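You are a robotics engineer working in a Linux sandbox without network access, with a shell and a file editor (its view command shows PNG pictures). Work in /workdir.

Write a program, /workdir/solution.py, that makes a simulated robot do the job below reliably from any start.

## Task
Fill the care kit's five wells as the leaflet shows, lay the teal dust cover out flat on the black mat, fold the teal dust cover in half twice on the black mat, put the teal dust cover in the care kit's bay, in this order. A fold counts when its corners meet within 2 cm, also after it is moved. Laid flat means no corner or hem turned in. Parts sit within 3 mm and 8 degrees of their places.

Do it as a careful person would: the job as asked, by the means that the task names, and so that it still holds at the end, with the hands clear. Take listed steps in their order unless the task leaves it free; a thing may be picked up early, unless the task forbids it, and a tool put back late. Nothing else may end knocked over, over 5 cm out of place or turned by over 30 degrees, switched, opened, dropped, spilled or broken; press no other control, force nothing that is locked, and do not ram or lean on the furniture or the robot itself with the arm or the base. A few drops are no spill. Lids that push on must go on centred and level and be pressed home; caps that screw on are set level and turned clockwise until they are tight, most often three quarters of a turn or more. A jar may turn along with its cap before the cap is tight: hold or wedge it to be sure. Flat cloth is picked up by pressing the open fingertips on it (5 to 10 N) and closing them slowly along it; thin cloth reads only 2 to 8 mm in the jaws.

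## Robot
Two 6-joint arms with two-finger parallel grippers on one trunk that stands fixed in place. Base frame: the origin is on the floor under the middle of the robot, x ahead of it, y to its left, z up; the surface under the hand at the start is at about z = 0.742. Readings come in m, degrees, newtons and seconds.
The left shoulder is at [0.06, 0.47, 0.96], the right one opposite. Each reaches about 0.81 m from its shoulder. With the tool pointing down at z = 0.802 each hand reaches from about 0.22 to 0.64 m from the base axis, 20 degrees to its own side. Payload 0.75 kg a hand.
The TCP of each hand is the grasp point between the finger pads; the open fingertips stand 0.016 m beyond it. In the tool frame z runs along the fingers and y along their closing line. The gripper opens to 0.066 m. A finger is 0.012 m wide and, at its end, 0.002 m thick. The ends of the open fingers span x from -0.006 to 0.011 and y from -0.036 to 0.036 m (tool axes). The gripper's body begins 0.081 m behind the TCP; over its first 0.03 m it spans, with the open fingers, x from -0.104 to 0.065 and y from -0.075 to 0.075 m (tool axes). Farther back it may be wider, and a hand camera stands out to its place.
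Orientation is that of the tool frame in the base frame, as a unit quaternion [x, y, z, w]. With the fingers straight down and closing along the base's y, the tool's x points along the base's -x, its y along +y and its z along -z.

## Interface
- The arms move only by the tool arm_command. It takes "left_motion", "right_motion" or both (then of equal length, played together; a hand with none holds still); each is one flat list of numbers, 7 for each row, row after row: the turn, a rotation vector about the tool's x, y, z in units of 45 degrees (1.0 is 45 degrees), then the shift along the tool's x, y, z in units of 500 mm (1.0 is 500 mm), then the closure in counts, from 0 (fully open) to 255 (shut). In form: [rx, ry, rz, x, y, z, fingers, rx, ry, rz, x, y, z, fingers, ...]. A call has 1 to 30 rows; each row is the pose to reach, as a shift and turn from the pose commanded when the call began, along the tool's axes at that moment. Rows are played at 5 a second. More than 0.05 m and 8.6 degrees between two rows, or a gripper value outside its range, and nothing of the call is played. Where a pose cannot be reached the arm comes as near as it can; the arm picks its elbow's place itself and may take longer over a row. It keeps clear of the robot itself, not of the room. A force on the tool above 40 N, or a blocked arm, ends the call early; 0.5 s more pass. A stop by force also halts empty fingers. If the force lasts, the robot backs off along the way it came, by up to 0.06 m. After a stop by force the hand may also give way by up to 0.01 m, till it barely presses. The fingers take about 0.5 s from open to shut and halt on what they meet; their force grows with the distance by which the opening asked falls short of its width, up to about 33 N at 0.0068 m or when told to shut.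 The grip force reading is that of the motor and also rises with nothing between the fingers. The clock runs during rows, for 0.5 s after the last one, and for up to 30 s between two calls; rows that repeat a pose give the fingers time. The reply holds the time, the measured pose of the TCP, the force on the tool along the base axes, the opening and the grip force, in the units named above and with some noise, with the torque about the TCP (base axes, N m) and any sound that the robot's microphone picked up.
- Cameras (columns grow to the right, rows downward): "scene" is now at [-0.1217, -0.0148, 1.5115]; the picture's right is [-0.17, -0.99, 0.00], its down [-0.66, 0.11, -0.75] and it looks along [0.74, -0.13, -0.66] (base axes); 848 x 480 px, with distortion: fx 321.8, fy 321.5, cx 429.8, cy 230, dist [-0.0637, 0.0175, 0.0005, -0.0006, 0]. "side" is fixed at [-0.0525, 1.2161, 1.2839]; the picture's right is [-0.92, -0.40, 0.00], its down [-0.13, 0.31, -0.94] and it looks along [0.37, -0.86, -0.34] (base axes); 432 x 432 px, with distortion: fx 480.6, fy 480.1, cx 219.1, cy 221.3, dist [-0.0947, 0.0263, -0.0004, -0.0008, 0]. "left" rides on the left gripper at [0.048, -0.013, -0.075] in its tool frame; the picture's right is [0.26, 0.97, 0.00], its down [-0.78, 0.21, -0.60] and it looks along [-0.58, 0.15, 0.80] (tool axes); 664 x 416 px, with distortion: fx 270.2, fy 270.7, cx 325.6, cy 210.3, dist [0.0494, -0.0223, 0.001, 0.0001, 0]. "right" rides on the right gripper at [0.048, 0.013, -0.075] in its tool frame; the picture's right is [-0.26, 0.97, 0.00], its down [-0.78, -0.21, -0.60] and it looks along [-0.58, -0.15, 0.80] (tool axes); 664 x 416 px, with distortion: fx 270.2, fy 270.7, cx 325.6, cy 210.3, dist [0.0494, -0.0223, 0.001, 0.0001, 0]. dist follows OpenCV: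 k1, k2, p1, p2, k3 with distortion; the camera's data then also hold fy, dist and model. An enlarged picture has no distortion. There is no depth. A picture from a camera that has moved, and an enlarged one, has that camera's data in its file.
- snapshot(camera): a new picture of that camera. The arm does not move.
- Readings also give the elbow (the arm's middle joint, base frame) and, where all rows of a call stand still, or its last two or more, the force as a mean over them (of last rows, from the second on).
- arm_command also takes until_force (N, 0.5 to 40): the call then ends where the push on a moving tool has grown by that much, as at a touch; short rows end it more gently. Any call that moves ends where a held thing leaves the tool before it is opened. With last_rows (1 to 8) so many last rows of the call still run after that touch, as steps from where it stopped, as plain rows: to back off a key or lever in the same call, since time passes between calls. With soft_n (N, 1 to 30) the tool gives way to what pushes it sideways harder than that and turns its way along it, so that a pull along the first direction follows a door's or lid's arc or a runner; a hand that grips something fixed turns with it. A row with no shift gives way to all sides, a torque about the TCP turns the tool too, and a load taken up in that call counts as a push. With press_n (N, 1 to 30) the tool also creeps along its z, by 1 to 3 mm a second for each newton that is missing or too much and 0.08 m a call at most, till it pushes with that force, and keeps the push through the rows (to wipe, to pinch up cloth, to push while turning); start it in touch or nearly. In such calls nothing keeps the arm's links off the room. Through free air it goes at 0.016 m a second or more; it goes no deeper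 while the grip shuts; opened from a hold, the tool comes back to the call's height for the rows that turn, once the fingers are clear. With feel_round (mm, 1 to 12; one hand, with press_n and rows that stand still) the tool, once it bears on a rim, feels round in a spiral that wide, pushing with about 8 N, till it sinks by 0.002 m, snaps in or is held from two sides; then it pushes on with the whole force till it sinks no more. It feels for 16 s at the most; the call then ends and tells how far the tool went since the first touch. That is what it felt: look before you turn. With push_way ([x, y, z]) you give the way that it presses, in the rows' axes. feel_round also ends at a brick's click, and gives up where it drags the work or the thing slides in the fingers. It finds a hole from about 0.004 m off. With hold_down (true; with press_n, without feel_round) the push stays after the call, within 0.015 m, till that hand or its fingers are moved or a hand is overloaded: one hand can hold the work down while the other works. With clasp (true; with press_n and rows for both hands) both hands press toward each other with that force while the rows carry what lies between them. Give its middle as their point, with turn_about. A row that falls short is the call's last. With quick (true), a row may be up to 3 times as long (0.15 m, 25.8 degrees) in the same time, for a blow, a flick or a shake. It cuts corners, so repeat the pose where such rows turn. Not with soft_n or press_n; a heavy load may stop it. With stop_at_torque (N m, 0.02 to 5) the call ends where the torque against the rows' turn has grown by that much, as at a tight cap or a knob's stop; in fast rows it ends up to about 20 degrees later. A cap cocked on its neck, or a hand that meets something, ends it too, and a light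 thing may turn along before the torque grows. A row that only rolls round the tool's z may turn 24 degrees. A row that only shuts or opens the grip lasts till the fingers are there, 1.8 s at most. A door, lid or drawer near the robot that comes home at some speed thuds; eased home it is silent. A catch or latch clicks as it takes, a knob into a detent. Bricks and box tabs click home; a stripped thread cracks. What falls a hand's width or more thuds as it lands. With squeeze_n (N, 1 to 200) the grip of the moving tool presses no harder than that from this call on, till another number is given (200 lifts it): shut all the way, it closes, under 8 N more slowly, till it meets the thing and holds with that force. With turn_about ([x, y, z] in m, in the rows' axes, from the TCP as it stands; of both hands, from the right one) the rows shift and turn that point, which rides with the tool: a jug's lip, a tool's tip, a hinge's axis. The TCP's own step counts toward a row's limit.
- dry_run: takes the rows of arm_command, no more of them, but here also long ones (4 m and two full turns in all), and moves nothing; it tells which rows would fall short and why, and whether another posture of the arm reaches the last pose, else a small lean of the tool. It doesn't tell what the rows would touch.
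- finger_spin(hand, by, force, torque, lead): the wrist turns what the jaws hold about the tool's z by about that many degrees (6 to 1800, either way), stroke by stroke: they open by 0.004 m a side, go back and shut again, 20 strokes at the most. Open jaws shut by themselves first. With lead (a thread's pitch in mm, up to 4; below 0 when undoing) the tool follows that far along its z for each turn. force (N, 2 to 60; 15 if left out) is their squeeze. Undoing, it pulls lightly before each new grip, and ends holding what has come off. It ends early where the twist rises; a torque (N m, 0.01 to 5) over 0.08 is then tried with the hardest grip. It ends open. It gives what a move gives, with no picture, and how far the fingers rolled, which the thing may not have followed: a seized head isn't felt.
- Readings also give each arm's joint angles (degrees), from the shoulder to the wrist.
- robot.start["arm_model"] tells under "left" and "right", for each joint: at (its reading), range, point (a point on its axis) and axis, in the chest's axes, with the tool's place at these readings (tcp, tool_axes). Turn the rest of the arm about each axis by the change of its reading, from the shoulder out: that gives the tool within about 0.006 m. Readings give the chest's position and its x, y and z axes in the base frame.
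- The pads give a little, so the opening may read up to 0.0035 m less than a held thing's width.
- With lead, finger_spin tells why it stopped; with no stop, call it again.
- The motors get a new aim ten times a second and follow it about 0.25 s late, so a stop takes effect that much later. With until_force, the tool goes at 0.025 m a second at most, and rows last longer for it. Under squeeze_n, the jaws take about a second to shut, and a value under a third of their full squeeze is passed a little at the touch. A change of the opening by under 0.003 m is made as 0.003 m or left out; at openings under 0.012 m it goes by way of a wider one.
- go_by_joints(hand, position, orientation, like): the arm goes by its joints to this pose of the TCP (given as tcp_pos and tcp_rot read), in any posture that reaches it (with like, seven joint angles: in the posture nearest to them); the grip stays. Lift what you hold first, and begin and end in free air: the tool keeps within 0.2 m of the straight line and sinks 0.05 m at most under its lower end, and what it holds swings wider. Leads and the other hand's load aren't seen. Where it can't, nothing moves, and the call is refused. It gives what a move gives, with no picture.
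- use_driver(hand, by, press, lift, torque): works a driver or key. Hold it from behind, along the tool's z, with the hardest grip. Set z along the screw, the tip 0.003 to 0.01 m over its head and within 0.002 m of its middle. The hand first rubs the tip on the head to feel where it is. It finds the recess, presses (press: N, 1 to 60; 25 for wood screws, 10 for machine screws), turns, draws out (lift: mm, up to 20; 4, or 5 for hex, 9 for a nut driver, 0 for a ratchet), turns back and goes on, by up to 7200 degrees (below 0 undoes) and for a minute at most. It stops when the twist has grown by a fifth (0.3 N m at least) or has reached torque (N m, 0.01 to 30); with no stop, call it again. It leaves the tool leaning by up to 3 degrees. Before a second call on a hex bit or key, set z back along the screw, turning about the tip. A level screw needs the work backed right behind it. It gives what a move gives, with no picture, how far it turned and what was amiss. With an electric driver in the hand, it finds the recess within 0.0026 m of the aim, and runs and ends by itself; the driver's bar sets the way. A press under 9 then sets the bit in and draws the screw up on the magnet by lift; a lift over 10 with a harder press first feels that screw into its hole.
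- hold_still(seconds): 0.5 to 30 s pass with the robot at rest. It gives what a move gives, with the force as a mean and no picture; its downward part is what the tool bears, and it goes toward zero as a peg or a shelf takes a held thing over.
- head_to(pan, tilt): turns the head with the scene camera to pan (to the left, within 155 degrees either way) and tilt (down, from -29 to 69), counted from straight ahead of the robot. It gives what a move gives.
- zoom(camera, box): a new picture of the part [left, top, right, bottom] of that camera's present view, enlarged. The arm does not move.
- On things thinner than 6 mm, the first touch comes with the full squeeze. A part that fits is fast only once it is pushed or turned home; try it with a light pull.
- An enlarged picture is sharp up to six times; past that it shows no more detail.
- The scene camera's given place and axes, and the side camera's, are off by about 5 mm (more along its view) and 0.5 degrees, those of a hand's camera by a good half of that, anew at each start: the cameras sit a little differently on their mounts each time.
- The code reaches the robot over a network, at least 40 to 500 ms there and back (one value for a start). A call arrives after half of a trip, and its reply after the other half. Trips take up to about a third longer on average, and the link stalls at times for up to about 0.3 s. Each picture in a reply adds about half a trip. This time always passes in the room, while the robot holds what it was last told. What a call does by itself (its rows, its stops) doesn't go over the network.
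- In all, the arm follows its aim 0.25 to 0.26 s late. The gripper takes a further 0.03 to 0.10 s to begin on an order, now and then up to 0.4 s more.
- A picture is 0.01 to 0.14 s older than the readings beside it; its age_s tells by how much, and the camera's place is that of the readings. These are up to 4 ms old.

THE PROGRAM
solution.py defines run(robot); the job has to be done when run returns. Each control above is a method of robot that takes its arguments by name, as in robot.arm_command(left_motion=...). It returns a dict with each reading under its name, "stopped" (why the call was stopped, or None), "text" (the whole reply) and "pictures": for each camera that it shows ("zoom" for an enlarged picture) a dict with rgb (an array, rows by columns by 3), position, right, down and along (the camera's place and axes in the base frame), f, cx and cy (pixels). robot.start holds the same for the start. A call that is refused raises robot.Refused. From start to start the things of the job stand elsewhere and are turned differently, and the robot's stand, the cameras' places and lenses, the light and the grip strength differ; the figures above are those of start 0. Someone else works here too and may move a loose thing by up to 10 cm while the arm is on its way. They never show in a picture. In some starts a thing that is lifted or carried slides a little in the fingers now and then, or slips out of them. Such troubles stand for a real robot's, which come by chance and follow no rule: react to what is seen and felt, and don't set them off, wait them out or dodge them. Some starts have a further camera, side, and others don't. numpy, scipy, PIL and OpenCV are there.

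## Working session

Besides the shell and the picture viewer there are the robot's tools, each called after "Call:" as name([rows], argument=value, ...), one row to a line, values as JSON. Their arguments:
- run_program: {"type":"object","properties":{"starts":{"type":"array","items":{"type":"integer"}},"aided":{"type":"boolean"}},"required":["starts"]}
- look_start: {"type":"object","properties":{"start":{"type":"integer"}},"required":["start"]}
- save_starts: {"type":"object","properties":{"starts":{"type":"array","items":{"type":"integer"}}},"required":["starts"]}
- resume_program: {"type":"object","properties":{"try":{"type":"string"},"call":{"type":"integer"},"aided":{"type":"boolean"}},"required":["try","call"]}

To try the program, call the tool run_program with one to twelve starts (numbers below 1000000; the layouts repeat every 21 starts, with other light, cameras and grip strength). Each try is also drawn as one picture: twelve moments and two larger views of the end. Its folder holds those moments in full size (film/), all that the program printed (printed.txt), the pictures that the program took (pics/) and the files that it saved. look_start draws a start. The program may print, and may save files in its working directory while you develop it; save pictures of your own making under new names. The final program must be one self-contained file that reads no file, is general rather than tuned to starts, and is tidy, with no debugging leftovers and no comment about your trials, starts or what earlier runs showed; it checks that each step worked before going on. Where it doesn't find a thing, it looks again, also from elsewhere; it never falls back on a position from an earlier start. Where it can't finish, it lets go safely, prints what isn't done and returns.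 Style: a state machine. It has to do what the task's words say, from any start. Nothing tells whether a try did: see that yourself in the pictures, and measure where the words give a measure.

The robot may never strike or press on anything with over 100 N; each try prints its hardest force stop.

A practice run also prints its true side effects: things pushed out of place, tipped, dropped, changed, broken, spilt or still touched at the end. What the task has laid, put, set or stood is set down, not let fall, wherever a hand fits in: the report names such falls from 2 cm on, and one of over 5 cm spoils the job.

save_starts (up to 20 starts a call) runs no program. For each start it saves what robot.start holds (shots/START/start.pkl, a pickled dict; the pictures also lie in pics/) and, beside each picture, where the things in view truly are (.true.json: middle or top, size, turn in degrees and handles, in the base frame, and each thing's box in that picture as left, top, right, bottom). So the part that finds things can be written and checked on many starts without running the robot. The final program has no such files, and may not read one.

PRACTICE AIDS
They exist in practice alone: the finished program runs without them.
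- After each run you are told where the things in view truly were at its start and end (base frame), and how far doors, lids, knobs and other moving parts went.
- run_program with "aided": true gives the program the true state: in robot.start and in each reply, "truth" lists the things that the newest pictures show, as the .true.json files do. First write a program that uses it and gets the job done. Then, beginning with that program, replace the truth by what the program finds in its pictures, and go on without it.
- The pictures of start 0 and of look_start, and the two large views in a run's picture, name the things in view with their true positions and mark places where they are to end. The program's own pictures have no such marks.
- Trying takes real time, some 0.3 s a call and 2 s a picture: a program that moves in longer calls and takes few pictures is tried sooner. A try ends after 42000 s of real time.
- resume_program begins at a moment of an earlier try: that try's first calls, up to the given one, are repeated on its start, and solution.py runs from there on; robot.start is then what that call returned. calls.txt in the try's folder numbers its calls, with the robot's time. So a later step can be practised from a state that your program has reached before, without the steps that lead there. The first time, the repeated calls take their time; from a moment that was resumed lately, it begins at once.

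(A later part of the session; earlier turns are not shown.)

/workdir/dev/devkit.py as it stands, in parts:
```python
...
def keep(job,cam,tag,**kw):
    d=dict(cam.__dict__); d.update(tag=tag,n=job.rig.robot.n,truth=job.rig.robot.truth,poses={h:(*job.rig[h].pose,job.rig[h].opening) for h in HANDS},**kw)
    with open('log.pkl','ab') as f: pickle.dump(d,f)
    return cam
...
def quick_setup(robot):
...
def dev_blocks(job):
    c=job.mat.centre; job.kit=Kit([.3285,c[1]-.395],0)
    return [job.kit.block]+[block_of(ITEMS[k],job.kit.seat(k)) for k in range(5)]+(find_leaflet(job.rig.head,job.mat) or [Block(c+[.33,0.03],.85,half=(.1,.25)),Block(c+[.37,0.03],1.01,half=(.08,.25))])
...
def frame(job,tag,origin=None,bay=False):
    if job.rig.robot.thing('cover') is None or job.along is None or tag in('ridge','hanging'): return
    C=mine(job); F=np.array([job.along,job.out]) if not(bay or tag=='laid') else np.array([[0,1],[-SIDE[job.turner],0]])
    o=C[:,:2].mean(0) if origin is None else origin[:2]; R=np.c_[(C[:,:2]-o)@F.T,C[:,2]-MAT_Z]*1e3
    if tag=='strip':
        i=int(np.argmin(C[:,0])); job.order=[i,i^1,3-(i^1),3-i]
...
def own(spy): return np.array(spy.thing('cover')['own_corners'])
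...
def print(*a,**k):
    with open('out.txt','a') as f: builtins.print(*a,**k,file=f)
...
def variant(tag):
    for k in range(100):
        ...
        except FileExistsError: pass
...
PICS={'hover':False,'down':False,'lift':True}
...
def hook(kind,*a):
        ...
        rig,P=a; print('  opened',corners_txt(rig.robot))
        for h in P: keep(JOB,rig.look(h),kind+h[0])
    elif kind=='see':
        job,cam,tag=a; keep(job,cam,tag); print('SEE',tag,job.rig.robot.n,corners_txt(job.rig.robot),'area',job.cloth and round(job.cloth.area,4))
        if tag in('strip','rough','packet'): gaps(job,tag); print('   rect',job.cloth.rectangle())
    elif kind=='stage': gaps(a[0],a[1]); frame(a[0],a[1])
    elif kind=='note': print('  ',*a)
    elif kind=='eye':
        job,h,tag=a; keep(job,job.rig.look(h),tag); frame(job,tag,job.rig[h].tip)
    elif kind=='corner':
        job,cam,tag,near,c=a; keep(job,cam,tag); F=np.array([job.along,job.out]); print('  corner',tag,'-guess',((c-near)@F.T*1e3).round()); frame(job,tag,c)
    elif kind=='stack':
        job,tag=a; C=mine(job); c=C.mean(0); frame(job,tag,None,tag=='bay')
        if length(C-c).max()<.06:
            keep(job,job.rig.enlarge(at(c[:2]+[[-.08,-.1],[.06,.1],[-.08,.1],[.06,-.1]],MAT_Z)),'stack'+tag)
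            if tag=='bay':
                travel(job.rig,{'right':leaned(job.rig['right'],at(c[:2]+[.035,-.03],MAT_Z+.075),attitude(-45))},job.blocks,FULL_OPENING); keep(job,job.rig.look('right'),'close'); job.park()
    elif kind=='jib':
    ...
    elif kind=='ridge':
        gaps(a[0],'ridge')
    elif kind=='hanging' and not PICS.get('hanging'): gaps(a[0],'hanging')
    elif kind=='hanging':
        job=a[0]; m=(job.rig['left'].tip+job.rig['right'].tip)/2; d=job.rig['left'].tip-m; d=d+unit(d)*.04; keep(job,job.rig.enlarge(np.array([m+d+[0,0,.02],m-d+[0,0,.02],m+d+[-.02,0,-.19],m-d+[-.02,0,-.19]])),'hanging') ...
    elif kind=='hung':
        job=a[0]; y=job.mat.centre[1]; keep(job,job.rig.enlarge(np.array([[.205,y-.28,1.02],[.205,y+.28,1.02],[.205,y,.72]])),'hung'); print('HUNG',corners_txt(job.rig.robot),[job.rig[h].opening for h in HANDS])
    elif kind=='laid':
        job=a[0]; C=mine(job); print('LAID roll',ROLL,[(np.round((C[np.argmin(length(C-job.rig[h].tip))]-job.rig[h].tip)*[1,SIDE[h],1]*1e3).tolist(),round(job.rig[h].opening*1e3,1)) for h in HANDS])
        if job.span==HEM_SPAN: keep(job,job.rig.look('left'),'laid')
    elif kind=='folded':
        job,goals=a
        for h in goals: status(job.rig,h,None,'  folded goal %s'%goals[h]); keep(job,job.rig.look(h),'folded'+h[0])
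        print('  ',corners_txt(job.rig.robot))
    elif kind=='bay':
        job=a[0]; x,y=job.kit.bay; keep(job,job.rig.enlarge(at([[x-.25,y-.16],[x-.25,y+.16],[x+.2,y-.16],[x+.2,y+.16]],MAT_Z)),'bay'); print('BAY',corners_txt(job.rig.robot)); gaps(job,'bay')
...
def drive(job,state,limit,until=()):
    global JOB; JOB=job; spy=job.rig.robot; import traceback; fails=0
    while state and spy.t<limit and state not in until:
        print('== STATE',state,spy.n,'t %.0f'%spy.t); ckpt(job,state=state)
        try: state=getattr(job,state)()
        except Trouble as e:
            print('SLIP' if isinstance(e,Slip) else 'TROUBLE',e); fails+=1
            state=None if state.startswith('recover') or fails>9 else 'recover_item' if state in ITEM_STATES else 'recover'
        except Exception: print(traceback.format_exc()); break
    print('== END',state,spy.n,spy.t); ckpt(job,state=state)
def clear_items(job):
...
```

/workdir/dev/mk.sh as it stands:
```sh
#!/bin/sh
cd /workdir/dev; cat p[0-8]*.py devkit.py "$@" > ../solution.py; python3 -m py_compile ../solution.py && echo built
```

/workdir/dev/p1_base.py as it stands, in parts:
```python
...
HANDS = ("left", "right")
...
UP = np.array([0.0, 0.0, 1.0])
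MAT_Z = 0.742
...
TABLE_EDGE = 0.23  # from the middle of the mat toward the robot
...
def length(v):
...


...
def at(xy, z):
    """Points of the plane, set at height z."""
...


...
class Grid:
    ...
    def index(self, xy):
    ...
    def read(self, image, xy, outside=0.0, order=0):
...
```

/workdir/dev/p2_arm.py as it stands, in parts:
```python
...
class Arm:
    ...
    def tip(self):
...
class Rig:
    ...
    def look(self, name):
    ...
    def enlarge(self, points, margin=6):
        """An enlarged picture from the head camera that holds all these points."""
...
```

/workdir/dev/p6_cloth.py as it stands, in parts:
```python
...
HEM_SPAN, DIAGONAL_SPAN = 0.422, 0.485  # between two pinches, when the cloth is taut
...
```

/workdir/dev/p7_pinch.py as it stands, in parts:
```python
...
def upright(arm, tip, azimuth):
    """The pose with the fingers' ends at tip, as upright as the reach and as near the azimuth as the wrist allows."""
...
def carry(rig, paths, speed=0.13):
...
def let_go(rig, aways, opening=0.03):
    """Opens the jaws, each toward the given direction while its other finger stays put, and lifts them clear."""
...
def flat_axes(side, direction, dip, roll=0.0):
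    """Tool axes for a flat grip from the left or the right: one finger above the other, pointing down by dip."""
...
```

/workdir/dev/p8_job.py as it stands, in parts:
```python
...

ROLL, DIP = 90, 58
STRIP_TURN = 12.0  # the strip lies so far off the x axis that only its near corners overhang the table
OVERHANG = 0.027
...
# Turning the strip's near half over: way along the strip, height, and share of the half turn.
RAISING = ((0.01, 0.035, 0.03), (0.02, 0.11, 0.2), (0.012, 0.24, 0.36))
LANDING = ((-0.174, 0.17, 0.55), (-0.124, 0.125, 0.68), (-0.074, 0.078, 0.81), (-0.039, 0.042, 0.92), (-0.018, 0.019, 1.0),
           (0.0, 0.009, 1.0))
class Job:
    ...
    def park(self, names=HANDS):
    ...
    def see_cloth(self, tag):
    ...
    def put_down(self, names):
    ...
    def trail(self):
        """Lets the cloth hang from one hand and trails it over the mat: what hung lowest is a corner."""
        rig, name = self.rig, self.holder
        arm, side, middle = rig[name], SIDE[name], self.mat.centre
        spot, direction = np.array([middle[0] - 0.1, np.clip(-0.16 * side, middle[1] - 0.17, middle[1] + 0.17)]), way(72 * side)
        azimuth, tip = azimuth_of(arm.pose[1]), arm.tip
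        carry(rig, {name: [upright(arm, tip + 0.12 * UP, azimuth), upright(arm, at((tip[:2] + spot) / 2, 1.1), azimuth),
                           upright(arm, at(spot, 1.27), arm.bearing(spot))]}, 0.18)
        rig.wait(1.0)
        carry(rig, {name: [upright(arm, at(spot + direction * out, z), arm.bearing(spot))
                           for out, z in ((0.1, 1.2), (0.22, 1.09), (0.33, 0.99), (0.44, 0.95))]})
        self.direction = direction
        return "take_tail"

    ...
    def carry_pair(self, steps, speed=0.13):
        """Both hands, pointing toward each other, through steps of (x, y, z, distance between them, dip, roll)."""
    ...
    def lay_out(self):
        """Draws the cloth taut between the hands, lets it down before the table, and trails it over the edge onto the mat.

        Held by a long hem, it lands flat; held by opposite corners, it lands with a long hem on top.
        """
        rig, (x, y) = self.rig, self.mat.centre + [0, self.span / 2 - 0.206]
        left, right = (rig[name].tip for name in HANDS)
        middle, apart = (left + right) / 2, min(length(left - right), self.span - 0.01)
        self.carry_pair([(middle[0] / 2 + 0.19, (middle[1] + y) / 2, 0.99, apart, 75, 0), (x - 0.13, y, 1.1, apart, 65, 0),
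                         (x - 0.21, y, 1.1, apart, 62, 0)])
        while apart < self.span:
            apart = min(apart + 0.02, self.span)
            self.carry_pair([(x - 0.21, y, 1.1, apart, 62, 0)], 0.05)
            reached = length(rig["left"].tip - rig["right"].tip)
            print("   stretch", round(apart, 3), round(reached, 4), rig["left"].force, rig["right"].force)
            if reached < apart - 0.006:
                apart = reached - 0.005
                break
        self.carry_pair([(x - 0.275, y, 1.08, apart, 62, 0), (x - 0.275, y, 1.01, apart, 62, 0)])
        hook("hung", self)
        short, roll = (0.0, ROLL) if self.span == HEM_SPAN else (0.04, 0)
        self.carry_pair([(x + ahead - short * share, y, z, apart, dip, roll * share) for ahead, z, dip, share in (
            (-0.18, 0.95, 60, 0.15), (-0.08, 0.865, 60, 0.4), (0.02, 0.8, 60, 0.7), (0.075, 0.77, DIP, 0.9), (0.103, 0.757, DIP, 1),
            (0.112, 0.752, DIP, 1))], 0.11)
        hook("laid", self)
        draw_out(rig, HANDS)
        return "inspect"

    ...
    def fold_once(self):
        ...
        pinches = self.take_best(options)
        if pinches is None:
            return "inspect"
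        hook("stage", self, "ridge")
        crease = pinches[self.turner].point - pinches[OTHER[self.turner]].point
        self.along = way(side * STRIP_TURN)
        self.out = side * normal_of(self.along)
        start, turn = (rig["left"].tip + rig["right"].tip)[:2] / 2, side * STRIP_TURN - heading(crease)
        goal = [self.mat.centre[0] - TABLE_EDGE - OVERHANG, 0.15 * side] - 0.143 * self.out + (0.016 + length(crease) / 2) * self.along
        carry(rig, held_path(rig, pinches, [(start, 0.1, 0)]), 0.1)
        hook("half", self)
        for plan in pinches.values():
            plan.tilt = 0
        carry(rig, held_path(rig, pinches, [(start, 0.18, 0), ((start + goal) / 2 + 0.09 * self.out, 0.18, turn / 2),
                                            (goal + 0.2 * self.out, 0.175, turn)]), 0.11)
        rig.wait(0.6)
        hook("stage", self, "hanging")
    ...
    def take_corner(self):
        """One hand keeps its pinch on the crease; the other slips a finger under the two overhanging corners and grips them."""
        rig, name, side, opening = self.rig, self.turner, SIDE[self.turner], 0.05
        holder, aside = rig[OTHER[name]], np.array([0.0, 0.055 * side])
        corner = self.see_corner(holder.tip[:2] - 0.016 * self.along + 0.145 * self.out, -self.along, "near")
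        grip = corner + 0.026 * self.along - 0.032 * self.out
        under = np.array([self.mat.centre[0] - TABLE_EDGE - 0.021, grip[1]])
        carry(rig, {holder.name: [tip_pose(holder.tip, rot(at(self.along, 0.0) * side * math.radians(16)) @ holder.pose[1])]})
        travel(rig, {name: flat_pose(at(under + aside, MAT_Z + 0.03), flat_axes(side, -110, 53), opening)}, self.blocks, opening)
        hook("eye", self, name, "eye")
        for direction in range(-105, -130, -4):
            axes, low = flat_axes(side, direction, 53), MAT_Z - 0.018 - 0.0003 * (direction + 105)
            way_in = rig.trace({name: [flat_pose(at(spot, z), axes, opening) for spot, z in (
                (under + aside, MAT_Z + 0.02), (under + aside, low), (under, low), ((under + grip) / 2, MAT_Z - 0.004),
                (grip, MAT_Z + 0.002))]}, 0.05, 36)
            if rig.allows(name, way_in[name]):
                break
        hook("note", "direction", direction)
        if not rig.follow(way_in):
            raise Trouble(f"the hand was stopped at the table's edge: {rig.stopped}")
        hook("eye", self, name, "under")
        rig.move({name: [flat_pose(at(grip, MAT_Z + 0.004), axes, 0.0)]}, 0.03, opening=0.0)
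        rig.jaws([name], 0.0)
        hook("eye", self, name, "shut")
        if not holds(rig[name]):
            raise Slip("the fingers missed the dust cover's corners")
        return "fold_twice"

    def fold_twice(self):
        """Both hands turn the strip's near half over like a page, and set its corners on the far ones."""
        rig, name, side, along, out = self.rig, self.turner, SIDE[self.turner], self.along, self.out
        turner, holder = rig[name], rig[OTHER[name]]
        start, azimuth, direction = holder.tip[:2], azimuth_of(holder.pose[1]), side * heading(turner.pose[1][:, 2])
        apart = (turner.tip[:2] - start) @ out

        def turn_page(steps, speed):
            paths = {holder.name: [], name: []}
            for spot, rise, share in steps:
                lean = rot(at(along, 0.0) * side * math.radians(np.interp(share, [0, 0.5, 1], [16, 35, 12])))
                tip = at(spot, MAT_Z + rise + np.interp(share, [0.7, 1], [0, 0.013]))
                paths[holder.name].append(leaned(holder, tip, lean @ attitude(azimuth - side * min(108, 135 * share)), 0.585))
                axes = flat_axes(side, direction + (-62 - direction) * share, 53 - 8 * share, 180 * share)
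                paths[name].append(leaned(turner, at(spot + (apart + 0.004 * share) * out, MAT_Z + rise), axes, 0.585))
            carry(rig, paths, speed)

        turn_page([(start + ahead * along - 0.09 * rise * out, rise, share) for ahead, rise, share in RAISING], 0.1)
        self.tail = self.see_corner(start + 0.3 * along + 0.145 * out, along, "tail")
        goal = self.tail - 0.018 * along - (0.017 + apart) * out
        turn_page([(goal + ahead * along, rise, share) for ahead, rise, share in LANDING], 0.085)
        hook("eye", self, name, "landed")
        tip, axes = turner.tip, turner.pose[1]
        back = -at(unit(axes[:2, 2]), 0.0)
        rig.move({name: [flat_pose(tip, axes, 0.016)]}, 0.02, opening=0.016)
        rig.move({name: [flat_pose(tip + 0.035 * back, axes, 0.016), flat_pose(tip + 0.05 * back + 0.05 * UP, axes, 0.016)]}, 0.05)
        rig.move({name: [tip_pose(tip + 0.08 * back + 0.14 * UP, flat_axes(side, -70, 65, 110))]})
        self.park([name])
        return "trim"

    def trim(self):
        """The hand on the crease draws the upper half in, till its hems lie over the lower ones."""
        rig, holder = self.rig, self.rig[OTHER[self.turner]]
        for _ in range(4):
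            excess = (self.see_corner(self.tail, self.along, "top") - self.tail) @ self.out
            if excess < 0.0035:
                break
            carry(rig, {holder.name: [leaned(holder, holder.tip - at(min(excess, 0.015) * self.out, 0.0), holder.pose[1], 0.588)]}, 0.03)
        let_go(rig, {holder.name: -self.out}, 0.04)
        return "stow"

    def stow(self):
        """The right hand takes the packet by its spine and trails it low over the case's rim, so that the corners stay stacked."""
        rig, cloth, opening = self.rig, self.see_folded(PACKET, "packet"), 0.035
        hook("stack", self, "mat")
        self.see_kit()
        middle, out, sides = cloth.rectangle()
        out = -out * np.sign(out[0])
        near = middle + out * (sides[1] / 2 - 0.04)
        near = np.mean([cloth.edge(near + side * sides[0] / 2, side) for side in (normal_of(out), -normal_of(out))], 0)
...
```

View /workdir/pics/a.png

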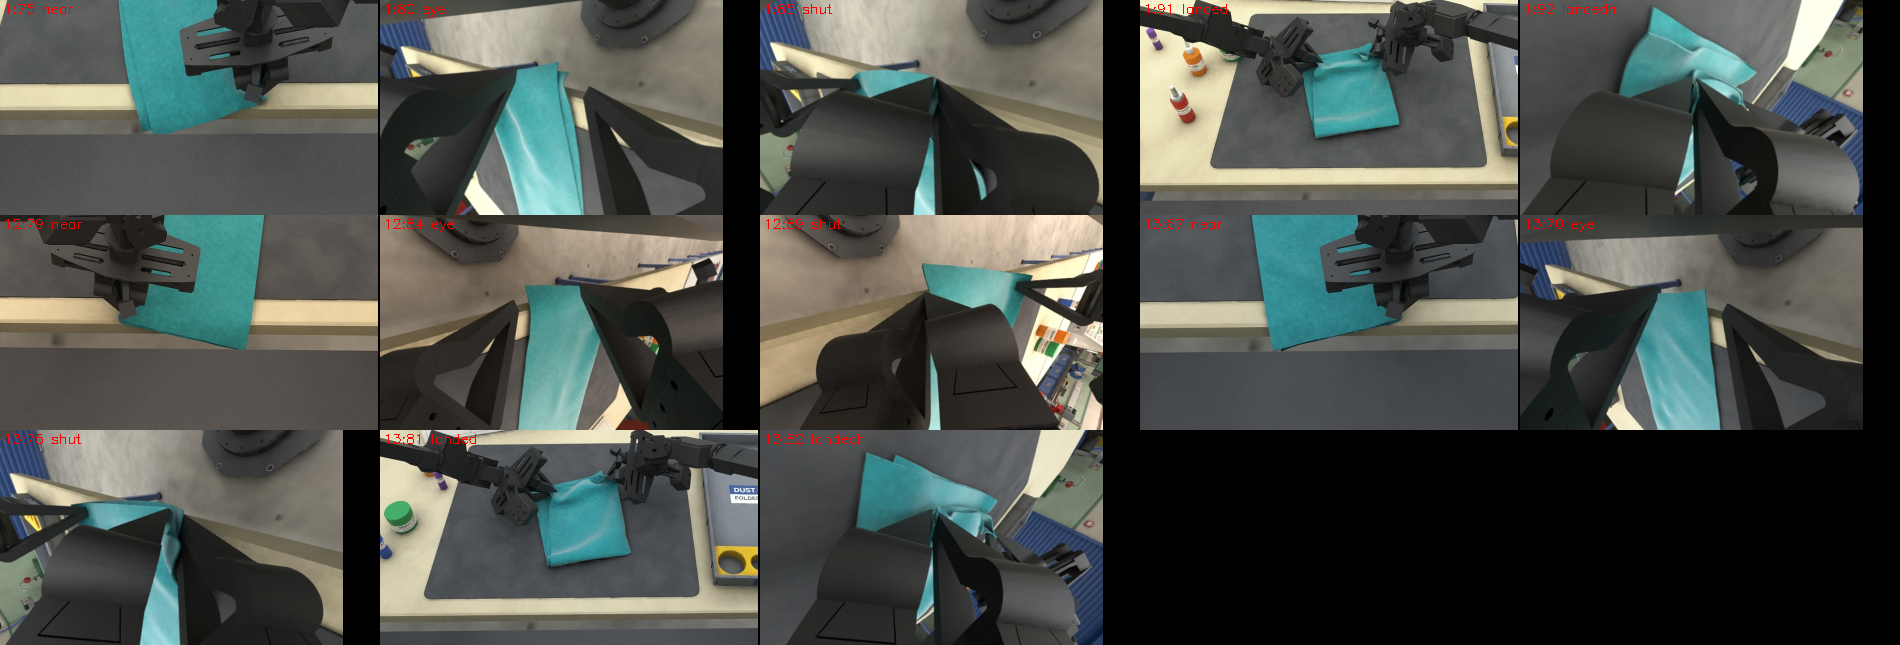

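```bash
cd /workdir/dev; cp p8_job.py old_p8_085.txt; cp p7_pinch.py old_p7_085.txt; cat mock40.py mock39.py; cat lays.sh
```

```text
from mock import *
G=off.__dict__
Rig.enlarge=lambda *a:None; Rig.look=lambda *a:None
G['print']=lambda *a,**k:None
DECK=Block((0,0),.895,half=(.157,.8))
def report(m,job,k0,s0):
    T=m.trace[k0:] or [m.q]; P=[{h:m.A[h].chain(r[h])[:2] for h in HANDS} for r in T]
    g=min((hand_gap(p[h],.0,[b]),h+str(j),i) for i,p in enumerate(P) for h in HANDS for j,b in enumerate(job.blocks)); B=[between_hands(*p.values(),0.) for p in P]; b=min(B)
    d=min((least_gap([DECK],p[h][0]+np.vstack([BODY_POINTS,finger_points(.02)])@p[h][1].T),h,i) for i,p in enumerate(P) for h in HANDS)
    print('  ',s0,'t%.0f gap %.3f %s %d'%(m.t,*g),'between %.0f at %d/%d deck %.3f %s %d'%(b*1e3,np.argmin(B),len(B),*d),*['%s dq4 %.2f q5 %.2f q6 %.2f q4 %.2f minstr %.2f'%(h,abs(np.diff([r[h][3] for r in T+T[-1:]])).max(),min(abs(r[h][4]) for r in T),max(abs(r[h][5]) for r in T),max(abs(r[h][3]) for r in T),min(m.A[h].stretch(*p[h]) for p in P)) for h in HANDS])
if __name__=='__main__':
  def hk(kind,*a):
    if kind=='laid': print('      laid',[(h,round(heading(a[0].rig[h].pose[1][:,2])),round(np.degrees(np.arcsin(-a[0].rig[h].pose[1][2,2])))) for h in HANDS])
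  G['hook']=hk
  for roll in (90,):
   G['ROLL']=roll
   for c in (.12,.07,-.08,-.18):
    for shape in 'LRN':
     m,job=make(0,c); y=c-.015*np.sign(c)+.005
     P={'L':np.array([[.58,y+.25],[.345,y-.115],[.58,y-.24]]),'R':np.array([[.58,y+.24],[.345,y+.115],[.58,y-.25]]),'N':rect(.305,.56,y-.21,y+.22)}[shape]
     def see(tag): job.cloth=find_cloth(top_camera(P,c)); return job.cloth
     job.see_cloth=see; print('==',roll,c,shape)
     try:
        st=job.inspect()
        if st!='lay_out': print('  no pair',st,[round(h[0],2) for h in job.cloth.long_hems()]); continue
        if shape=='N': job.span=DIAGONAL_SPAN
        k0=len(m.trace); job.lay_out(); report(m,job,k0,'lay')
     except Exception: traceback.print_exc(limit=-2)
from mock import *
G=off.__dict__
Rig.enlarge=lambda *a:None; Rig.look=lambda *a:None; Rig.allows=lambda s,n,p: heading(s[n].true_chain(p[-1])[1][:,2])*SIDE[n]<float(sys.argv[2])
Job.see_corner=lambda self,near,*a: near+(.006*self.out if a[1]=='top' else 0); Job.see_kit=lambda s:None
DECK=Block((0,0),.895,half=(.157,.8))
for c in eval(sys.argv[1]):
    m,job=make(0,c); print('=====',c); y=c-.015*np.sign(c)+.005
    job.cloth=find_cloth(top_camera(rect(.315,.615,y-.22,y+.22),c)); state='fold_once'
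    def see(tag):
        t,e,n=job.tail,job.along,job.out; return find_cloth(top_camera(np.array([t,t-.22*e,t-.22*e-.15*n,t-.15*n]),c))
    job.see_cloth=see
    while state:
        try:
            k0=len(m.trace); s0=state; state=getattr(job,state)()
            T=m.trace[k0:] or [m.q]; P=[{h:m.A[h].chain(r[h])[:2] for h in HANDS} for r in T]
            g=min(hand_gap(p[h],.03,job.blocks[1:]) for p in P for h in HANDS); B=[between_hands(*p.values(),0.) for p in P]; b=min(B)
            d=min((least_gap([DECK],p[h][0]+np.vstack([BODY_POINTS,finger_points(.02)])@p[h][1].T),h,i) for i,p in enumerate(P) for h in HANDS)
            print('  ',s0,'t%.0f gap %.0f between %.0f at %d/%d deck %.3f %s %d'%(m.t,g*1e3,b*1e3,np.argmin(B),len(B),*d),*['%s dq4 %.2f q5 %.2f q6 %.2f q4 %.2f lean %.0f'%(h,abs(np.diff([r[h][3] for r in T])).max(),min(abs(r[h][4]) for r in T),max(abs(r[h][5]) for r in T),max(abs(r[h][3]) for r in T),np.degrees(np.arccos(-max(p[h][1][2,2] for p in P)))) for h in HANDS])
        except Exception: traceback.print_exc(limit=-4); break
cd /workdir/runs; for d in $(ls -d $1_start* | sort -V); do echo "=== $d"; grep -E "LAID|SEE insp|flat\?|SLIP|TROUBLE|missed|STATE (pick|smooth)|Error" $d/out.txt | python3 -c "
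import sys,re,ast,numpy as np
pre=''
for l in sys.stdin:
    l=l.rstrip()
    if l.startswith('SEE'):
        m=re.search(r'(\[\[.*?\]\])',l)
        if m:
            C=np.array(ast.literal_eval(m.group(1))); print('  ',pre,l.split()[1],l.split()[2],l.split()[4],'z',np.round((C[:,2]-.742)*1e3).astype(int),'far',(C[:,0]>.5).astype(int),'sides',np.round(np.linalg.norm(C-np.roll(C,-1,0),axis=1)*1e3).astype(int)); pre=''
    elif l.startswith('LAID'): pre=re.sub(r'\.0\b','',l[5:]).replace(', ',',')
    elif l.startswith('flat?'): pass
    else: print('  ',re.sub(r'np.float64','',l)[:130])
"; done
```

```bash
cd /workdir/dev; cat p2_arm.py | sed -n 150,330p; sed -n 1,58p p4_plan.py
```

```text
def counts(opening):
    return float(np.clip(255 * (1 - opening / FULL_OPENING), 0, 255))


class Rig:
    """The robot's controls, in true coordinates and with the joints' sag and friction made up for."""

    def __init__(self, robot):
        self.robot = robot
        self.arms = {name: Arm(name, robot.start) for name in HANDS}
        self.stopped = None
        self.head_turn, self.head_shift = np.eye(3), np.zeros(3)
        self.head = None

    def __getitem__(self, name):
        return self.arms[name]

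    def note(self, reply):
        for arm in self.arms.values():
            arm.read(reply)
        self.stopped = reply["stopped"] or ("out of reach" if "out of reach" in reply.get("text", "") else None)
        return reply

    def wait(self, seconds):
        self.note(self.robot.hold_still(seconds=seconds))

    def jump(self, name, q):
        """Goes to a posture by the joints, in free air; after it the arm's aim is known exactly."""
        arm = self[name]
        aim = q - arm.play(q)[0]
        pos, axes = arm.chain(aim)[:2]
        like = np.insert(np.degrees(aim), 2, 0.0)
        self.note(self.robot.go_by_joints(hand=name, position=pos.tolist(), like=like.tolist(),
                                          orientation=Rotation.from_matrix(axes).as_quat().tolist()))
        arm.aim, arm.adrift = aim, False

    def arrive(self, postures):
        """Checks, in free air, that the hands have come to the ends of these tracks, and sets them right if not."""
        for name, track in postures.items():
            arm, limit = self[name], self[name].play(track[-1])[1] + 0.028
            if (abs(arm.q - track[-1]) > limit).any():
                hook("astray", self, name, track[-1])
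                self.jump(name, track[-1])
                if (abs(arm.q - track[-1]) > 1.5 * limit).any():
                    raise Trouble(f"the {name} hand is held up on its way")

    def motion(self, name, rows):
        """Rows of joint aims and a grip, in the form that the robot takes."""
        origin, frame = self[name].chain(self[name].aim)[:2]
        poses = [self[name].chain(row)[:2] for row in rows]
        return np.ravel([np.r_[np.degrees(rotvec(frame.T @ axes)) / 45, (pos - origin) @ frame / 0.5, row[6]]
                         for (pos, axes), row in zip(poses, rows)]).tolist()

    def allows(self, name, postures):
        """True unless the robot would hold the arm back on this track, for the sake of its own body."""
        rows = self.aims(name, postures)
        rows = rows[::-math.ceil(len(rows) / 30)][::-1]
        return "fall short" not in self.robot.dry_run(**{name + "_motion": self.motion(name, rows)})["text"]

    def send(self, tracks, **options):
        """Plays rows of joint aims and a grip, one list for each hand. False if the robot stopped early."""
        rows = {name: [np.r_[self[name].aim, self[name].grip]] for name in tracks}
        for k in range(len(next(iter(tracks.values())))):
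            parts = 1
            for name, track in tracks.items():
                before, after = self[name].chain(rows[name][-1]), self[name].chain(track[k])
                turn = math.degrees(length(rotvec(before[1].T @ after[1])))
                parts = max(parts, math.ceil(length(after[0] - before[0]) / 0.048), math.ceil(turn / 8.3))
            for name, track in tracks.items():
                rows[name] += list(np.linspace(rows[name][-1], track[k], parts + 1)[1:])
        total = len(next(iter(rows.values()))) - 1
        size = math.ceil(total / math.ceil(total / 30))
        for first in range(1, total + 1, size):
            motions = {name + "_motion": self.motion(name, track[first:first + size]) for name, track in rows.items()}
            self.note(self.robot.arm_command(**motions, **options))
            for name, track in rows.items():
                arm, last = self[name], track[first:first + size][-1]
                arm.aim, arm.grip = last[:6], last[6]
                if self.stopped:
                    arm.aim, arm.adrift = arm.q - arm.play(arm.q)[0], True
            if self.stopped:
                return False
        return True

    def trace(self, paths, speed, spin, begin=None):
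        """Joint readings, row by row, that take each hand along its path of poses; the hands keep in step."""
        postures = {name: [begin[name] if begin else self[name].q] for name in paths}
        now = {name: self[name].true_chain(postures[name][0])[:2] for name in paths}
        legs = len(next(iter(paths.values())))
        spans = []
        for leg in range(legs):
            span = 1e-6
            for name, path in paths.items():
                start, goal = path[leg - 1] if leg else now[name], path[leg]
                span = max(span, length(goal[0] - start[0]) / speed,
                           math.degrees(length(rotvec(start[1].T @ goal[1]))) / spin)
            spans.append(span)
        times = np.r_[0, np.cumsum(spans)]
        for moment in np.linspace(0, times[-1], max(1, math.ceil(times[-1] / 0.2)) + 1)[1:]:
            leg = min(int(np.searchsorted(times, moment)) - 1, legs - 1)
            for name, path in paths.items():
                pose = blend(path[leg - 1] if leg else now[name], path[leg], (moment - times[leg]) / spans[leg])
                q = self[name].solve(*pose, postures[name][-1])
                if q is None:
                    raise Trouble(f"the {name} hand cannot reach {np.round(pose[0], 3)}")
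                postures[name].append(q)
        return postures

    def aims(self, name, postures, opening=None):
        """Rows that lead each joint by as much as it will trail."""
        arm, rows = self[name], []
        grips = np.linspace(arm.grip, arm.grip if opening is None else counts(opening), len(postures))[1:]
        for before, q, closure in zip(postures, postures[1:], grips):
            sag, trail = arm.play(q)
            rows.append(np.r_[q - sag + trail * np.clip((q - before) / 0.0008, -1, 1), closure])
        return rows

    def move(self, paths, speed=0.18, spin=36.0, opening=None, **options):
        """Takes hands along straight legs through the given true poses. False if the robot stopped early."""
        return self.follow(self.trace(paths, speed, spin), opening, **options)

    def follow(self, postures, opening=None, **options):
        openings = opening if isinstance(opening, dict) else dict.fromkeys(postures, opening)
        return self.send({name: self.aims(name, track, openings[name]) for name, track in postures.items()}, **options)

    def creep(self, name, goal, rows=1):
        """Rows to a near goal that lead each joint by as much as it trails now, if it goes on the same way."""
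        arm = self[name]
        q = arm.solve(*goal, arm.q)
        if q is None:
            raise Trouble(f"the {name} hand cannot reach {np.round(goal[0], 3)}")
        sag, trail = arm.play(arm.q)
        error = q - arm.q
        lead = (arm.aim + sag - arm.q) * np.sign(error)
        lead = np.where(lead > 0.5 * trail, np.minimum(lead, 2 * trail), 0.85 * trail) * np.sign(error)
        return [np.r_[np.where(abs(error) > 0.0006, step - arm.play(step)[0] + lead, arm.aim), arm.grip]
                for step in np.linspace(arm.q, q, rows + 1)[1:]]

    def settle(self, goals, within=0.0008, tries=4):
        """Works off what is left between the hands and their goals, in free air."""
        for _ in range(tries):
            tracks = {name: self.creep(name, (pos, axes)) for name, (pos, axes) in goals.items()
                      if length(self[name].pose[0] - pos) > within or length(rotvec(self[name].pose[1].T @ axes)) > 0.012}
            if not tracks or not self.send(tracks):
                return

    def jaws(self, names, opening, rows=1, **options):
        """Changes the opening over so many rows while the arms hold their aims."""
        tracks = {name: [np.r_[self[name].aim, closure]
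                         for closure in np.linspace(self[name].grip, counts(opening), rows + 1)[1:]] for name in names}
        return self.send(tracks, **options)

    def turn_head(self, pan, tilt):
        self.note(self.robot.head_to(pan=pan, tilt=tilt))
        self.wait(0.5)

    def _true_camera(self, name, picture):
        camera = Camera(picture)
        if name == "scene":
            return camera.placed(camera.axes @ self.head_turn, camera.pos + camera.axes @ self.head_shift)
        arm = self[name]
        camera.mount = arm.read_axes.T @ camera.axes, (camera.pos - arm.read_pos) @ arm.read_axes
        camera.q, camera.opening = arm.q, arm.opening
        camera.axes, camera.pos = arm.camera_pose(arm.q, camera.mount)
        return camera

    def look(self, name):
        camera = self._true_camera(name, self.robot.snapshot(camera=name)["pictures"][name])
        if name == "scene":
            self.head = camera
        return camera

    def enlarge(self, points, margin=6):
        """An enlarged picture from the head camera that holds all these points."""
        pixels = self.head.pixel(points)
        low = np.clip(pixels.min(0) - margin, 0, self.head.size - 21)
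        high = np.clip(pixels.max(0) + margin, low + 20, self.head.size - 1)
        reply = self.robot.zoom(camera="scene", box=[int(v) for v in (*low, *high)])
        return self._true_camera("scene", reply["pictures"]["zoom"])


# ---------------------------------------------------------------- keeping clear of things

def box_points(low, high, step=0.025):
    """Points on the faces of a box."""
    axes = [np.linspace(a, b, max(2, round((b - a) / step) + 1)) for a, b in zip(low, high)]
    points = np.stack(np.meshgrid(*axes), -1).reshape(-1, 3)
    return points[(np.isclose(points, low) | np.isclose(points, high)).any(1)]


HAND_BOXES = np.array([[[-0.104, -0.075, -0.13], [0.065, 0.075, -0.081]],  # gripper body
                       [[0.034, -0.028, -0.09], [0.063, 0.028, -0.06]],  # hand camera
                       [[-0.04, -0.04, -0.24], [0.04, 0.04, -0.13]]])  # wrist
BODY_POINTS = np.vstack([box_points(*box) for box in HAND_BOXES])


def finger_points(opening):
    depth = np.array([0.0, 0.008, 0.018, 0.03, 0.045, 0.06, 0.08])
    return np.vstack([np.c_[TIP[0] + sx * (0.006 + 0.2 * depth),
                            sy * (opening / 2 + outer * (0.003 + 0.4 * depth)), TIP[2] - depth]
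                      for sx in (-1, 0, 1) for sy in (-1, 1) for outer in (0, 1)])


class Block:
    """Something that stands on the table: a rounded rectangle in plan, up to a height."""

    def __init__(self, centre, top, radius=0.0, half=(0.0, 0.0), turn=0.0):
        self.centre, self.top, self.radius, self.half = np.array(centre[:2], float), top, radius, np.array(half, float)
        self.axes = np.array([way(turn), way(turn + 90)])

    def aside(self, xy):
        """Distance in plan."""
        return length(np.maximum(abs((xy[..., :2] - self.centre) @ self.axes.T) - self.half, 0)) - self.radius

    def gap(self, points):
        aside, above = self.aside(points), points[..., 2] - self.top
        return np.hypot(np.maximum(aside, 0), np.maximum(above, 0)) + np.minimum(np.maximum(aside, above), 0)


class Heap(Block):
    """Crumpled cloth, within its silhouette."""

    def __init__(self, outline):
        super().__init__(outline.centre, MAT_Z + 0.075)
        self.outline = outline

    def aside(self, xy):
        return np.maximum(-self.outline.inside(xy), length(xy[..., :2] - self.centre) - 0.25)


def least_gap(blocks, points):
    return min((float(block.gap(points).min()) for block in blocks), default=1.0)


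def hand_gap(pose, opening, blocks):
    """The least distance from the hand to the blocks, and from all of it but the fingers to the mat."""
    body = pose[0] + BODY_POINTS @ pose[1].T
    fingers = pose[0] + finger_points(opening) @ pose[1].T
```

```bash
cd /workdir/dev; python3 - <<'E'
s=open('p8_job.py').read()
s=s.replace("ROLL, DIP = 90, 58","ROLL, DIP, HEIGHT = 45, 48, 0.03")
old=s[s.index("        short, roll = (0.0, ROLL)"):s.index('        hook("laid", self)')]
new='''        short, roll = (0.0, ROLL) if self.span == HEM_SPAN else (0.04, ROLL)
        self.carry_pair([(x + ahead - short * share, y, max(z, MAT_Z + HEIGHT), apart, dip, roll * share) for ahead, z, dip, share in (
            (-0.18, 0.95, 58, 0.15), (-0.08, 0.865, 54, 0.5), (0.02, 0.805, 50, 0.85), (0.075, 0.78, DIP, 1), (0.106, 0.0, DIP, 1))], 0.11)
'''
s=s.replace(old,new)
s=s.replace('''        carry(rig, {name: [upright(arm, tip + 0.12 * UP, azimuth), upright(arm, at((tip[:2] + spot) / 2, 1.1), azimuth),
''','''        first = tip + 0.12 * UP if tip[2] < 0.9 else at([max(tip[0], 0.3), tip[1]], 1.1)
        carry(rig, {name: [upright(arm, first, azimuth), upright(arm, at((tip[:2] + spot) / 2, 1.1), azimuth),
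''')
s=s.replace("grip = corner + 0.026 * self.along - 0.032 * self.out","grip = corner + 0.026 * self.along - 0.027 * self.out")
s=s.replace("TABLE_EDGE - 0.021, grip[1]]","TABLE_EDGE - 0.023, grip[1]]")
s=s.replace("flat_axes(side, -110, 53)","flat_axes(side, -110, 50)").replace("for direction in range(-105, -130, -4):","for direction in range(-106, -130, -4):")
s=s.replace("flat_axes(side, direction, 53), MAT_Z - 0.018 - 0.0003 * (direction + 105)","flat_axes(side, direction, 50), MAT_Z - 0.015")
s=s.replace("53 - 8 * share, 180 * share)","50 - 5 * share, 180 * share)")
s=s.replace("goal = [self.mat.centre[0] - TABLE_EDGE - OVERHANG, 0.15 * side]","goal = [self.mat.centre[0] - TABLE_EDGE - OVERHANG, 0.162 * side]")
s=s.replace("(0.02, 0.11, 0.2), (0.012, 0.24, 0.36))","(0.02, 0.11, 0.2), (0.008, 0.25, 0.36))")
s=s.replace('''        turn_page([(goal + ahead * along, rise, share) for ahead, rise, share in LANDING], 0.085)
''','''        hook("both", self, name, "top")
        turn_page([(goal + ahead * along, rise, share) for ahead, rise, share in LANDING[:4]], 0.085)
        hook("both", self, name, "hover")
        turn_page([(goal + ahead * along, rise, share) for ahead, rise, share in LANDING[4:]], 0.085)
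''').replace('hook("eye", self, name, "landed")','hook("both", self, name, "landed")')
old=s[s.index("    def trim(self):"):s.index("    def stow(self):")]
s=s.replace(old,'').replace('''        self.park([name])
        return "trim"''','''        let_go(rig, {holder.name: -out}, 0.04)
        return "stow"''')
open('p8_job.py','w').write(s)
d=open('devkit.py').read()
d=d.replace("""    elif kind=='corner':""","""    elif kind=='both':
        job,h,tag=a; tip=job.rig[h].tip; kw=dict(along=job.along,out=job.out,tail=job.tail,turner=h,mat=(job.mat.centre,job.mat.turn))
        keep(job,job.rig.enlarge(np.array([tip+[dx,dy,dz] for dx in(-.08,.08) for dy in(-.1,.1) for dz in(-.02,.03)])),tag+'H',**kw)
        keep(job,job.rig.look(h),tag,**kw); frame(job,tag,tip)
    elif kind=='corner':""")
d=d.replace("job,h,tag=a; keep(job,job.rig.look(h),tag); frame(job,tag,job.rig[h].tip)","job,h,tag=a; keep(job,job.rig.look(h),tag,along=job.along,out=job.out,turner=h,mat=(job.mat.centre,job.mat.turn)); frame(job,tag,job.rig[h].tip)")
d=d.replace("print('LAID roll',ROLL,","print('LAID roll',(ROLL,DIP,HEIGHT),").replace("        if job.span==HEM_SPAN: keep(job,job.rig.look('left'),'laid')\n","")
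open('devkit.py','w').write(d)
E
cat > exp41.py <<'E'
def spread_gap(job):
    C=own(job.rig.robot); return length(C[:,None,:2]-C[None,:,:2]).max()
def run(robot):
    global JOB,ROLL,DIP,HEIGHT
    spy,job,rig=quick_setup(robot); JOB=job; PICS.clear()
    V=((45,48,.03),(60,48,.022),(30,48,.035)); k=variant('r86')
    job.blocks=dev_blocks(job); clear_items(job); limit=spy.t+560
    while spy.t<limit:
        ROLL,DIP,HEIGHT=V[k%3]; k+=1; print('CYCLE',ROLL,DIP,HEIGHT)
        if drive(job,'inspect',limit+100,('smooth',))!='smooth': return
        if drive(job,'smooth',limit+200,('stow','recover','inspect'))=='stow':
            job.park(); job.see_cloth('packet'); hook('stack',job,'mat')
            if spread_gap(job)<.022: return drive(job,'stow',limit+300,('recover','inspect'))
        else:
            try: job.put_down(HANDS)
            except Trouble as e: print('TROUBLE',e); return
E
sed -i "s/    print('== END',state,spy.n,spy.t); ckpt(job,state=state)/    print('== END',state,spy.n,spy.t); ckpt(job,state=state); return state/" devkit.py
sed -i 's/for roll in (90,):/for roll in (30,60):/' mock40.py
python3 mock40.py 2>&1 | cut -c1-200 | tail -48; python3 mock39.py "(.12,.07,-.08,-.18)" -100 2>&1 | cut -c1-220
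```

```text
== 30 -0.08 N
      laid [('left', -90, 48), ('right', 90, 48)]
   lay t37 gap 0.009 right0 45 between 100 at 52/55 deck 0.064 right 0 left dq4 0.05 q5 0.77 q6 1.53 q4 0.98 minstr 0.33 right dq4 0.04 q5 0.72 q6 1.70 q4 0.93 minstr 0.29
== 30 -0.18 L
      laid [('left', -74, 48), ('right', 90, 48)]
   lay t37 gap 0.009 right0 50 between 185 at 3/60 deck 0.114 left 29 left dq4 0.04 q5 0.72 q6 1.07 q4 0.80 minstr 0.43 right dq4 0.03 q5 0.75 q6 1.87 q4 0.80 minstr 0.28
== 30 -0.18 R
      laid [('left', -74, 48), ('right', 90, 48)]
   lay t35 gap 0.009 right0 48 between 160 at 0/58 deck 0.102 left 0 left dq4 0.05 q5 0.72 q6 1.06 q4 0.80 minstr 0.43 right dq4 0.03 q5 1.06 q6 1.87 q4 0.80 minstr 0.28
== 30 -0.18 N
      laid [('left', -90, 48), ('right', 90, 48)]
   lay t37 gap 0.009 right0 45 between 100 at 52/55 deck 0.064 right 0 left dq4 0.05 q5 0.70 q6 1.28 q4 0.94 minstr 0.39 right dq4 0.04 q5 0.66 q6 1.89 q4 0.83 minstr 0.28
== 60 0.12 L
      laid [('left', -90, 48), ('right', 86, 48)]
   lay t36 gap 0.004 left6 50 between 146 at 0/57 deck 0.114 right 27 left dq4 0.03 q5 0.99 q6 1.59 q4 0.84 minstr 0.28 right dq4 0.05 q5 0.73 q6 0.93 q4 0.86 minstr 0.40
== 60 0.12 R
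      laid [('left', -90, 48), ('right', 86, 48)]
   lay t35 gap 0.004 left6 50 between 170 at 1/57 deck 0.114 right 27 left dq4 0.03 q5 0.80 q6 1.59 q4 0.84 minstr 0.28 right dq4 0.05 q5 0.73 q6 1.08 q4 0.86 minstr 0.40
== 60 0.12 N
      laid [('left', -90, 48), ('right', 90, 48)]
   lay t37 gap 0.006 right0 46 between 100 at 53/56 deck 0.064 right 0 left dq4 0.04 q5 0.68 q6 1.80 q4 0.82 minstr 0.28 right dq4 0.05 q5 0.69 q6 0.93 q4 0.93 minstr 0.40
== 60 0.07 L
      laid [('left', -90, 48), ('right', 90, 48)]
   lay t35 gap 0.004 left6 50 between 146 at 0/57 deck 0.114 right 27 left dq4 0.04 q5 0.91 q6 1.45 q4 0.88 minstr 0.29 right dq4 0.05 q5 0.75 q6 1.07 q4 0.90 minstr 0.36
== 60 0.07 R
      laid [('left', -90, 48), ('right', 90, 48)]
   lay t35 gap 0.004 left6 50 between 178 at 1/57 deck 0.114 right 27 left dq4 0.04 q5 0.87 q6 1.45 q4 0.88 minstr 0.29 right dq4 0.05 q5 0.75 q6 1.34 q4 0.90 minstr 0.36
== 60 0.07 N
      laid [('left', -90, 48), ('right', 90, 48)]
   lay t37 gap 0.006 right0 45 between 100 at 52/55 deck 0.064 right 0 left dq4 0.04 q5 0.71 q6 1.63 q4 0.87 minstr 0.28 right dq4 0.05 q5 0.72 q6 1.07 q4 0.97 minstr 0.36
== 60 -0.08 L
      laid [('left', -90, 48), ('right', 90, 48)]
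   lay t35 gap 0.004 left6 51 between 180 at 2/58 deck 0.114 right 28 left dq4 0.05 q5 0.75 q6 1.36 q4 0.90 minstr 0.36 right dq4 0.04 q5 0.86 q6 1.45 q4 0.88 minstr 0.29
== 60 -0.08 R
      laid [('left', -90, 48), ('right', 90, 48)]
   lay t36 gap 0.004 left6 50 between 146 at 0/57 deck 0.114 right 27 left dq4 0.05 q5 0.75 q6 1.07 q4 0.90 minstr 0.36 right dq4 0.04 q5 0.91 q6 1.45 q4 0.88 minstr 0.29
== 60 -0.08 N
      laid [('left', -90, 48), ('right', 90, 48)]
   lay t37 gap 0.006 right0 45 between 100 at 52/55 deck 0.064 right 0 left dq4 0.05 q5 0.78 q6 1.24 q4 0.97 minstr 0.33 right dq4 0.04 q5 0.72 q6 1.45 q4 0.93 minstr 0.29
== 60 -0.18 L
      laid [('left', -74, 48), ('right', 90, 48)]
   lay t37 gap 0.006 right0 50 between 185 at 3/60 deck 0.114 left 29 left dq4 0.04 q5 0.73 q6 1.07 q4 0.80 minstr 0.43 right dq4 0.03 q5 0.75 q6 1.75 q4 0.80 minstr 0.28
== 60 -0.18 R
      laid [('left', -74, 48), ('right', 90, 48)]
   lay t35 gap 0.006 right0 48 between 160 at 0/58 deck 0.102 left 0 left dq4 0.05 q5 0.73 q6 0.78 q4 0.80 minstr 0.43 right dq4 0.03 q5 1.06 q6 1.75 q4 0.80 minstr 0.28
== 60 -0.18 N
      laid [('left', -90, 48), ('right', 90, 48)]
   lay t37 gap 0.006 right0 45 between 100 at 52/55 deck 0.064 right 0 left dq4 0.05 q5 0.70 q6 0.97 q4 0.94 minstr 0.39 right dq4 0.04 q5 0.66 q6 1.75 q4 0.83 minstr 0.28
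Traceback (most recent call last):
  File "/workdir/dev/p8_job.py", line 649, in fold_twice
    turn_page([(goal + ahead * along, rise, share) for ahead, rise, share in LANDING[4:]], 0.085)
    ~~~~~~~~~^^^^^^^^^^^^^^^^^^^^^^^^^^^^^^^^^^^^^^^^^^^^^^^^^^^^^^^^^^^^^^^^^^^^^^^^^^^^^^^^^^^^
  File "/workdir/dev/p8_job.py", line 641, in turn_page
    carry(rig, paths, speed)
    ~~~~~^^^^^^^^^^^^^^^^^^^
  File "/workdir/dev/p7_pinch.py", line 176, in carry
    carry_along(rig, rig.trace(paths, speed, 36))
                     ~~~~~~~~~^^^^^^^^^^^^^^^^^^
  File "/workdir/dev/p2_arm.py", line 255, in trace
    raise Trouble(f"the {name} hand cannot reach {np.round(pose[0], 3)}")
off.Trouble: the right hand cannot reach [0.534 0.079 0.769]
Traceback (most recent call last):
  File "/workdir/dev/p8_job.py", line 649, in fold_twice
    turn_page([(goal + ahead * along, rise, share) for ahead, rise, share in LANDING[4:]], 0.085)
    ~~~~~~~~~^^^^^^^^^^^^^^^^^^^^^^^^^^^^^^^^^^^^^^^^^^^^^^^^^^^^^^^^^^^^^^^^^^^^^^^^^^^^^^^^^^^^
  File "/workdir/dev/p8_job.py", line 641, in turn_page
    carry(rig, paths, speed)
    ~~~~~^^^^^^^^^^^^^^^^^^^
  File "/workdir/dev/p7_pinch.py", line 176, in carry
    carry_along(rig, rig.trace(paths, speed, 36))
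                     ~~~~~~~~~^^^^^^^^^^^^^^^^^^
  File "/workdir/dev/p2_arm.py", line 255, in trace
    raise Trouble(f"the {name} hand cannot reach {np.round(pose[0], 3)}")
off.Trouble: the right hand cannot reach [0.534 0.079 0.769]
Traceback (most recent call last):
  File "/workdir/dev/p8_job.py", line 649, in fold_twice
    turn_page([(goal + ahead * along, rise, share) for ahead, rise, share in LANDING[4:]], 0.085)
    ~~~~~~~~~^^^^^^^^^^^^^^^^^^^^^^^^^^^^^^^^^^^^^^^^^^^^^^^^^^^^^^^^^^^^^^^^^^^^^^^^^^^^^^^^^^^^
  File "/workdir/dev/p8_job.py", line 641, in turn_page
    carry(rig, paths, speed)
    ~~~~~^^^^^^^^^^^^^^^^^^^
  File "/workdir/dev/p7_pinch.py", line 176, in carry
    carry_along(rig, rig.trace(paths, speed, 36))
                     ~~~~~~~~~^^^^^^^^^^^^^^^^^^
  File "/workdir/dev/p2_arm.py", line 255, in trace
    raise Trouble(f"the {name} hand cannot reach {np.round(pose[0], 3)}")
off.Trouble: the left hand cannot reach [ 0.534 -0.079  0.769]
Traceback (most recent call last):
  File "/workdir/dev/p8_job.py", line 649, in fold_twice
    turn_page([(goal + ahead * along, rise, share) for ahead, rise, share in LANDING[4:]], 0.085)
    ~~~~~~~~~^^^^^^^^^^^^^^^^^^^^^^^^^^^^^^^^^^^^^^^^^^^^^^^^^^^^^^^^^^^^^^^^^^^^^^^^^^^^^^^^^^^^
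  File "/workdir/dev/p8_job.py", line 641, in turn_page
    carry(rig, paths, speed)
    ~~~~~^^^^^^^^^^^^^^^^^^^
  File "/workdir/dev/p7_pinch.py", line 176, in carry
    carry_along(rig, rig.trace(paths, speed, 36))
                     ~~~~~~~~~^^^^^^^^^^^^^^^^^^
  File "/workdir/dev/p2_arm.py", line 255, in trace
    raise Trouble(f"the {name} hand cannot reach {np.round(pose[0], 3)}")
off.Trouble: the left hand cannot reach [ 0.534 -0.079  0.769]
===== 0.12
   fold_once t34 gap 7 between 100 at 0/105 deck 0.022 right 78 left dq4 0.01 q5 0.41 q6 1.93 q4 0.04 lean 44 right dq4 0.06 q5 0.75 q6 1.12 q4 0.13 lean 42
   take_corner t46 gap 25 between 15 at 36/42 deck 0.006 left 24 left dq4 0.13 q5 0.59 q6 1.21 q4 1.69 lean 46 right dq4 0.11 q5 0.73 q6 0.90 q4 0.26 lean 16
===== 0.07
   fold_once t34 gap 7 between 100 at 0/106 deck 0.022 right 79 left dq4 0.01 q5 0.41 q6 2.03 q4 0.04 lean 44 right dq4 0.05 q5 0.75 q6 1.12 q4 0.14 lean 42
   take_corner t46 gap 25 between 15 at 36/42 deck 0.006 left 24 left dq4 0.13 q5 0.59 q6 1.21 q4 1.69 lean 46 right dq4 0.11 q5 0.73 q6 0.90 q4 0.26 lean 16
===== -0.08
   fold_once t34 gap 7 between 100 at 0/106 deck 0.022 left 79 left dq4 0.05 q5 0.75 q6 1.12 q4 0.14 lean 42 right dq4 0.01 q5 0.41 q6 2.02 q4 0.04 lean 44
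   take_corner t46 gap 25 between 14 at 36/42 deck 0.006 right 24 left dq4 0.11 q5 0.73 q6 0.90 q4 0.26 lean 16 right dq4 0.13 q5 0.59 q6 1.21 q4 1.69 lean 46
===== -0.18
   fold_once t34 gap 7 between 100 at 0/106 deck 0.022 left 79 left dq4 0.05 q5 0.75 q6 1.12 q4 0.14 lean 42 right dq4 0.01 q5 0.41 q6 1.81 q4 0.04 lean 44
   take_corner t46 gap 25 between 14 at 36/42 deck 0.006 right 24 left dq4 0.11 q5 0.73 q6 0.90 q4 0.26 lean 16 right dq4 0.13 q5 0.59 q6 1.21 q4 1.69 lean 46
```

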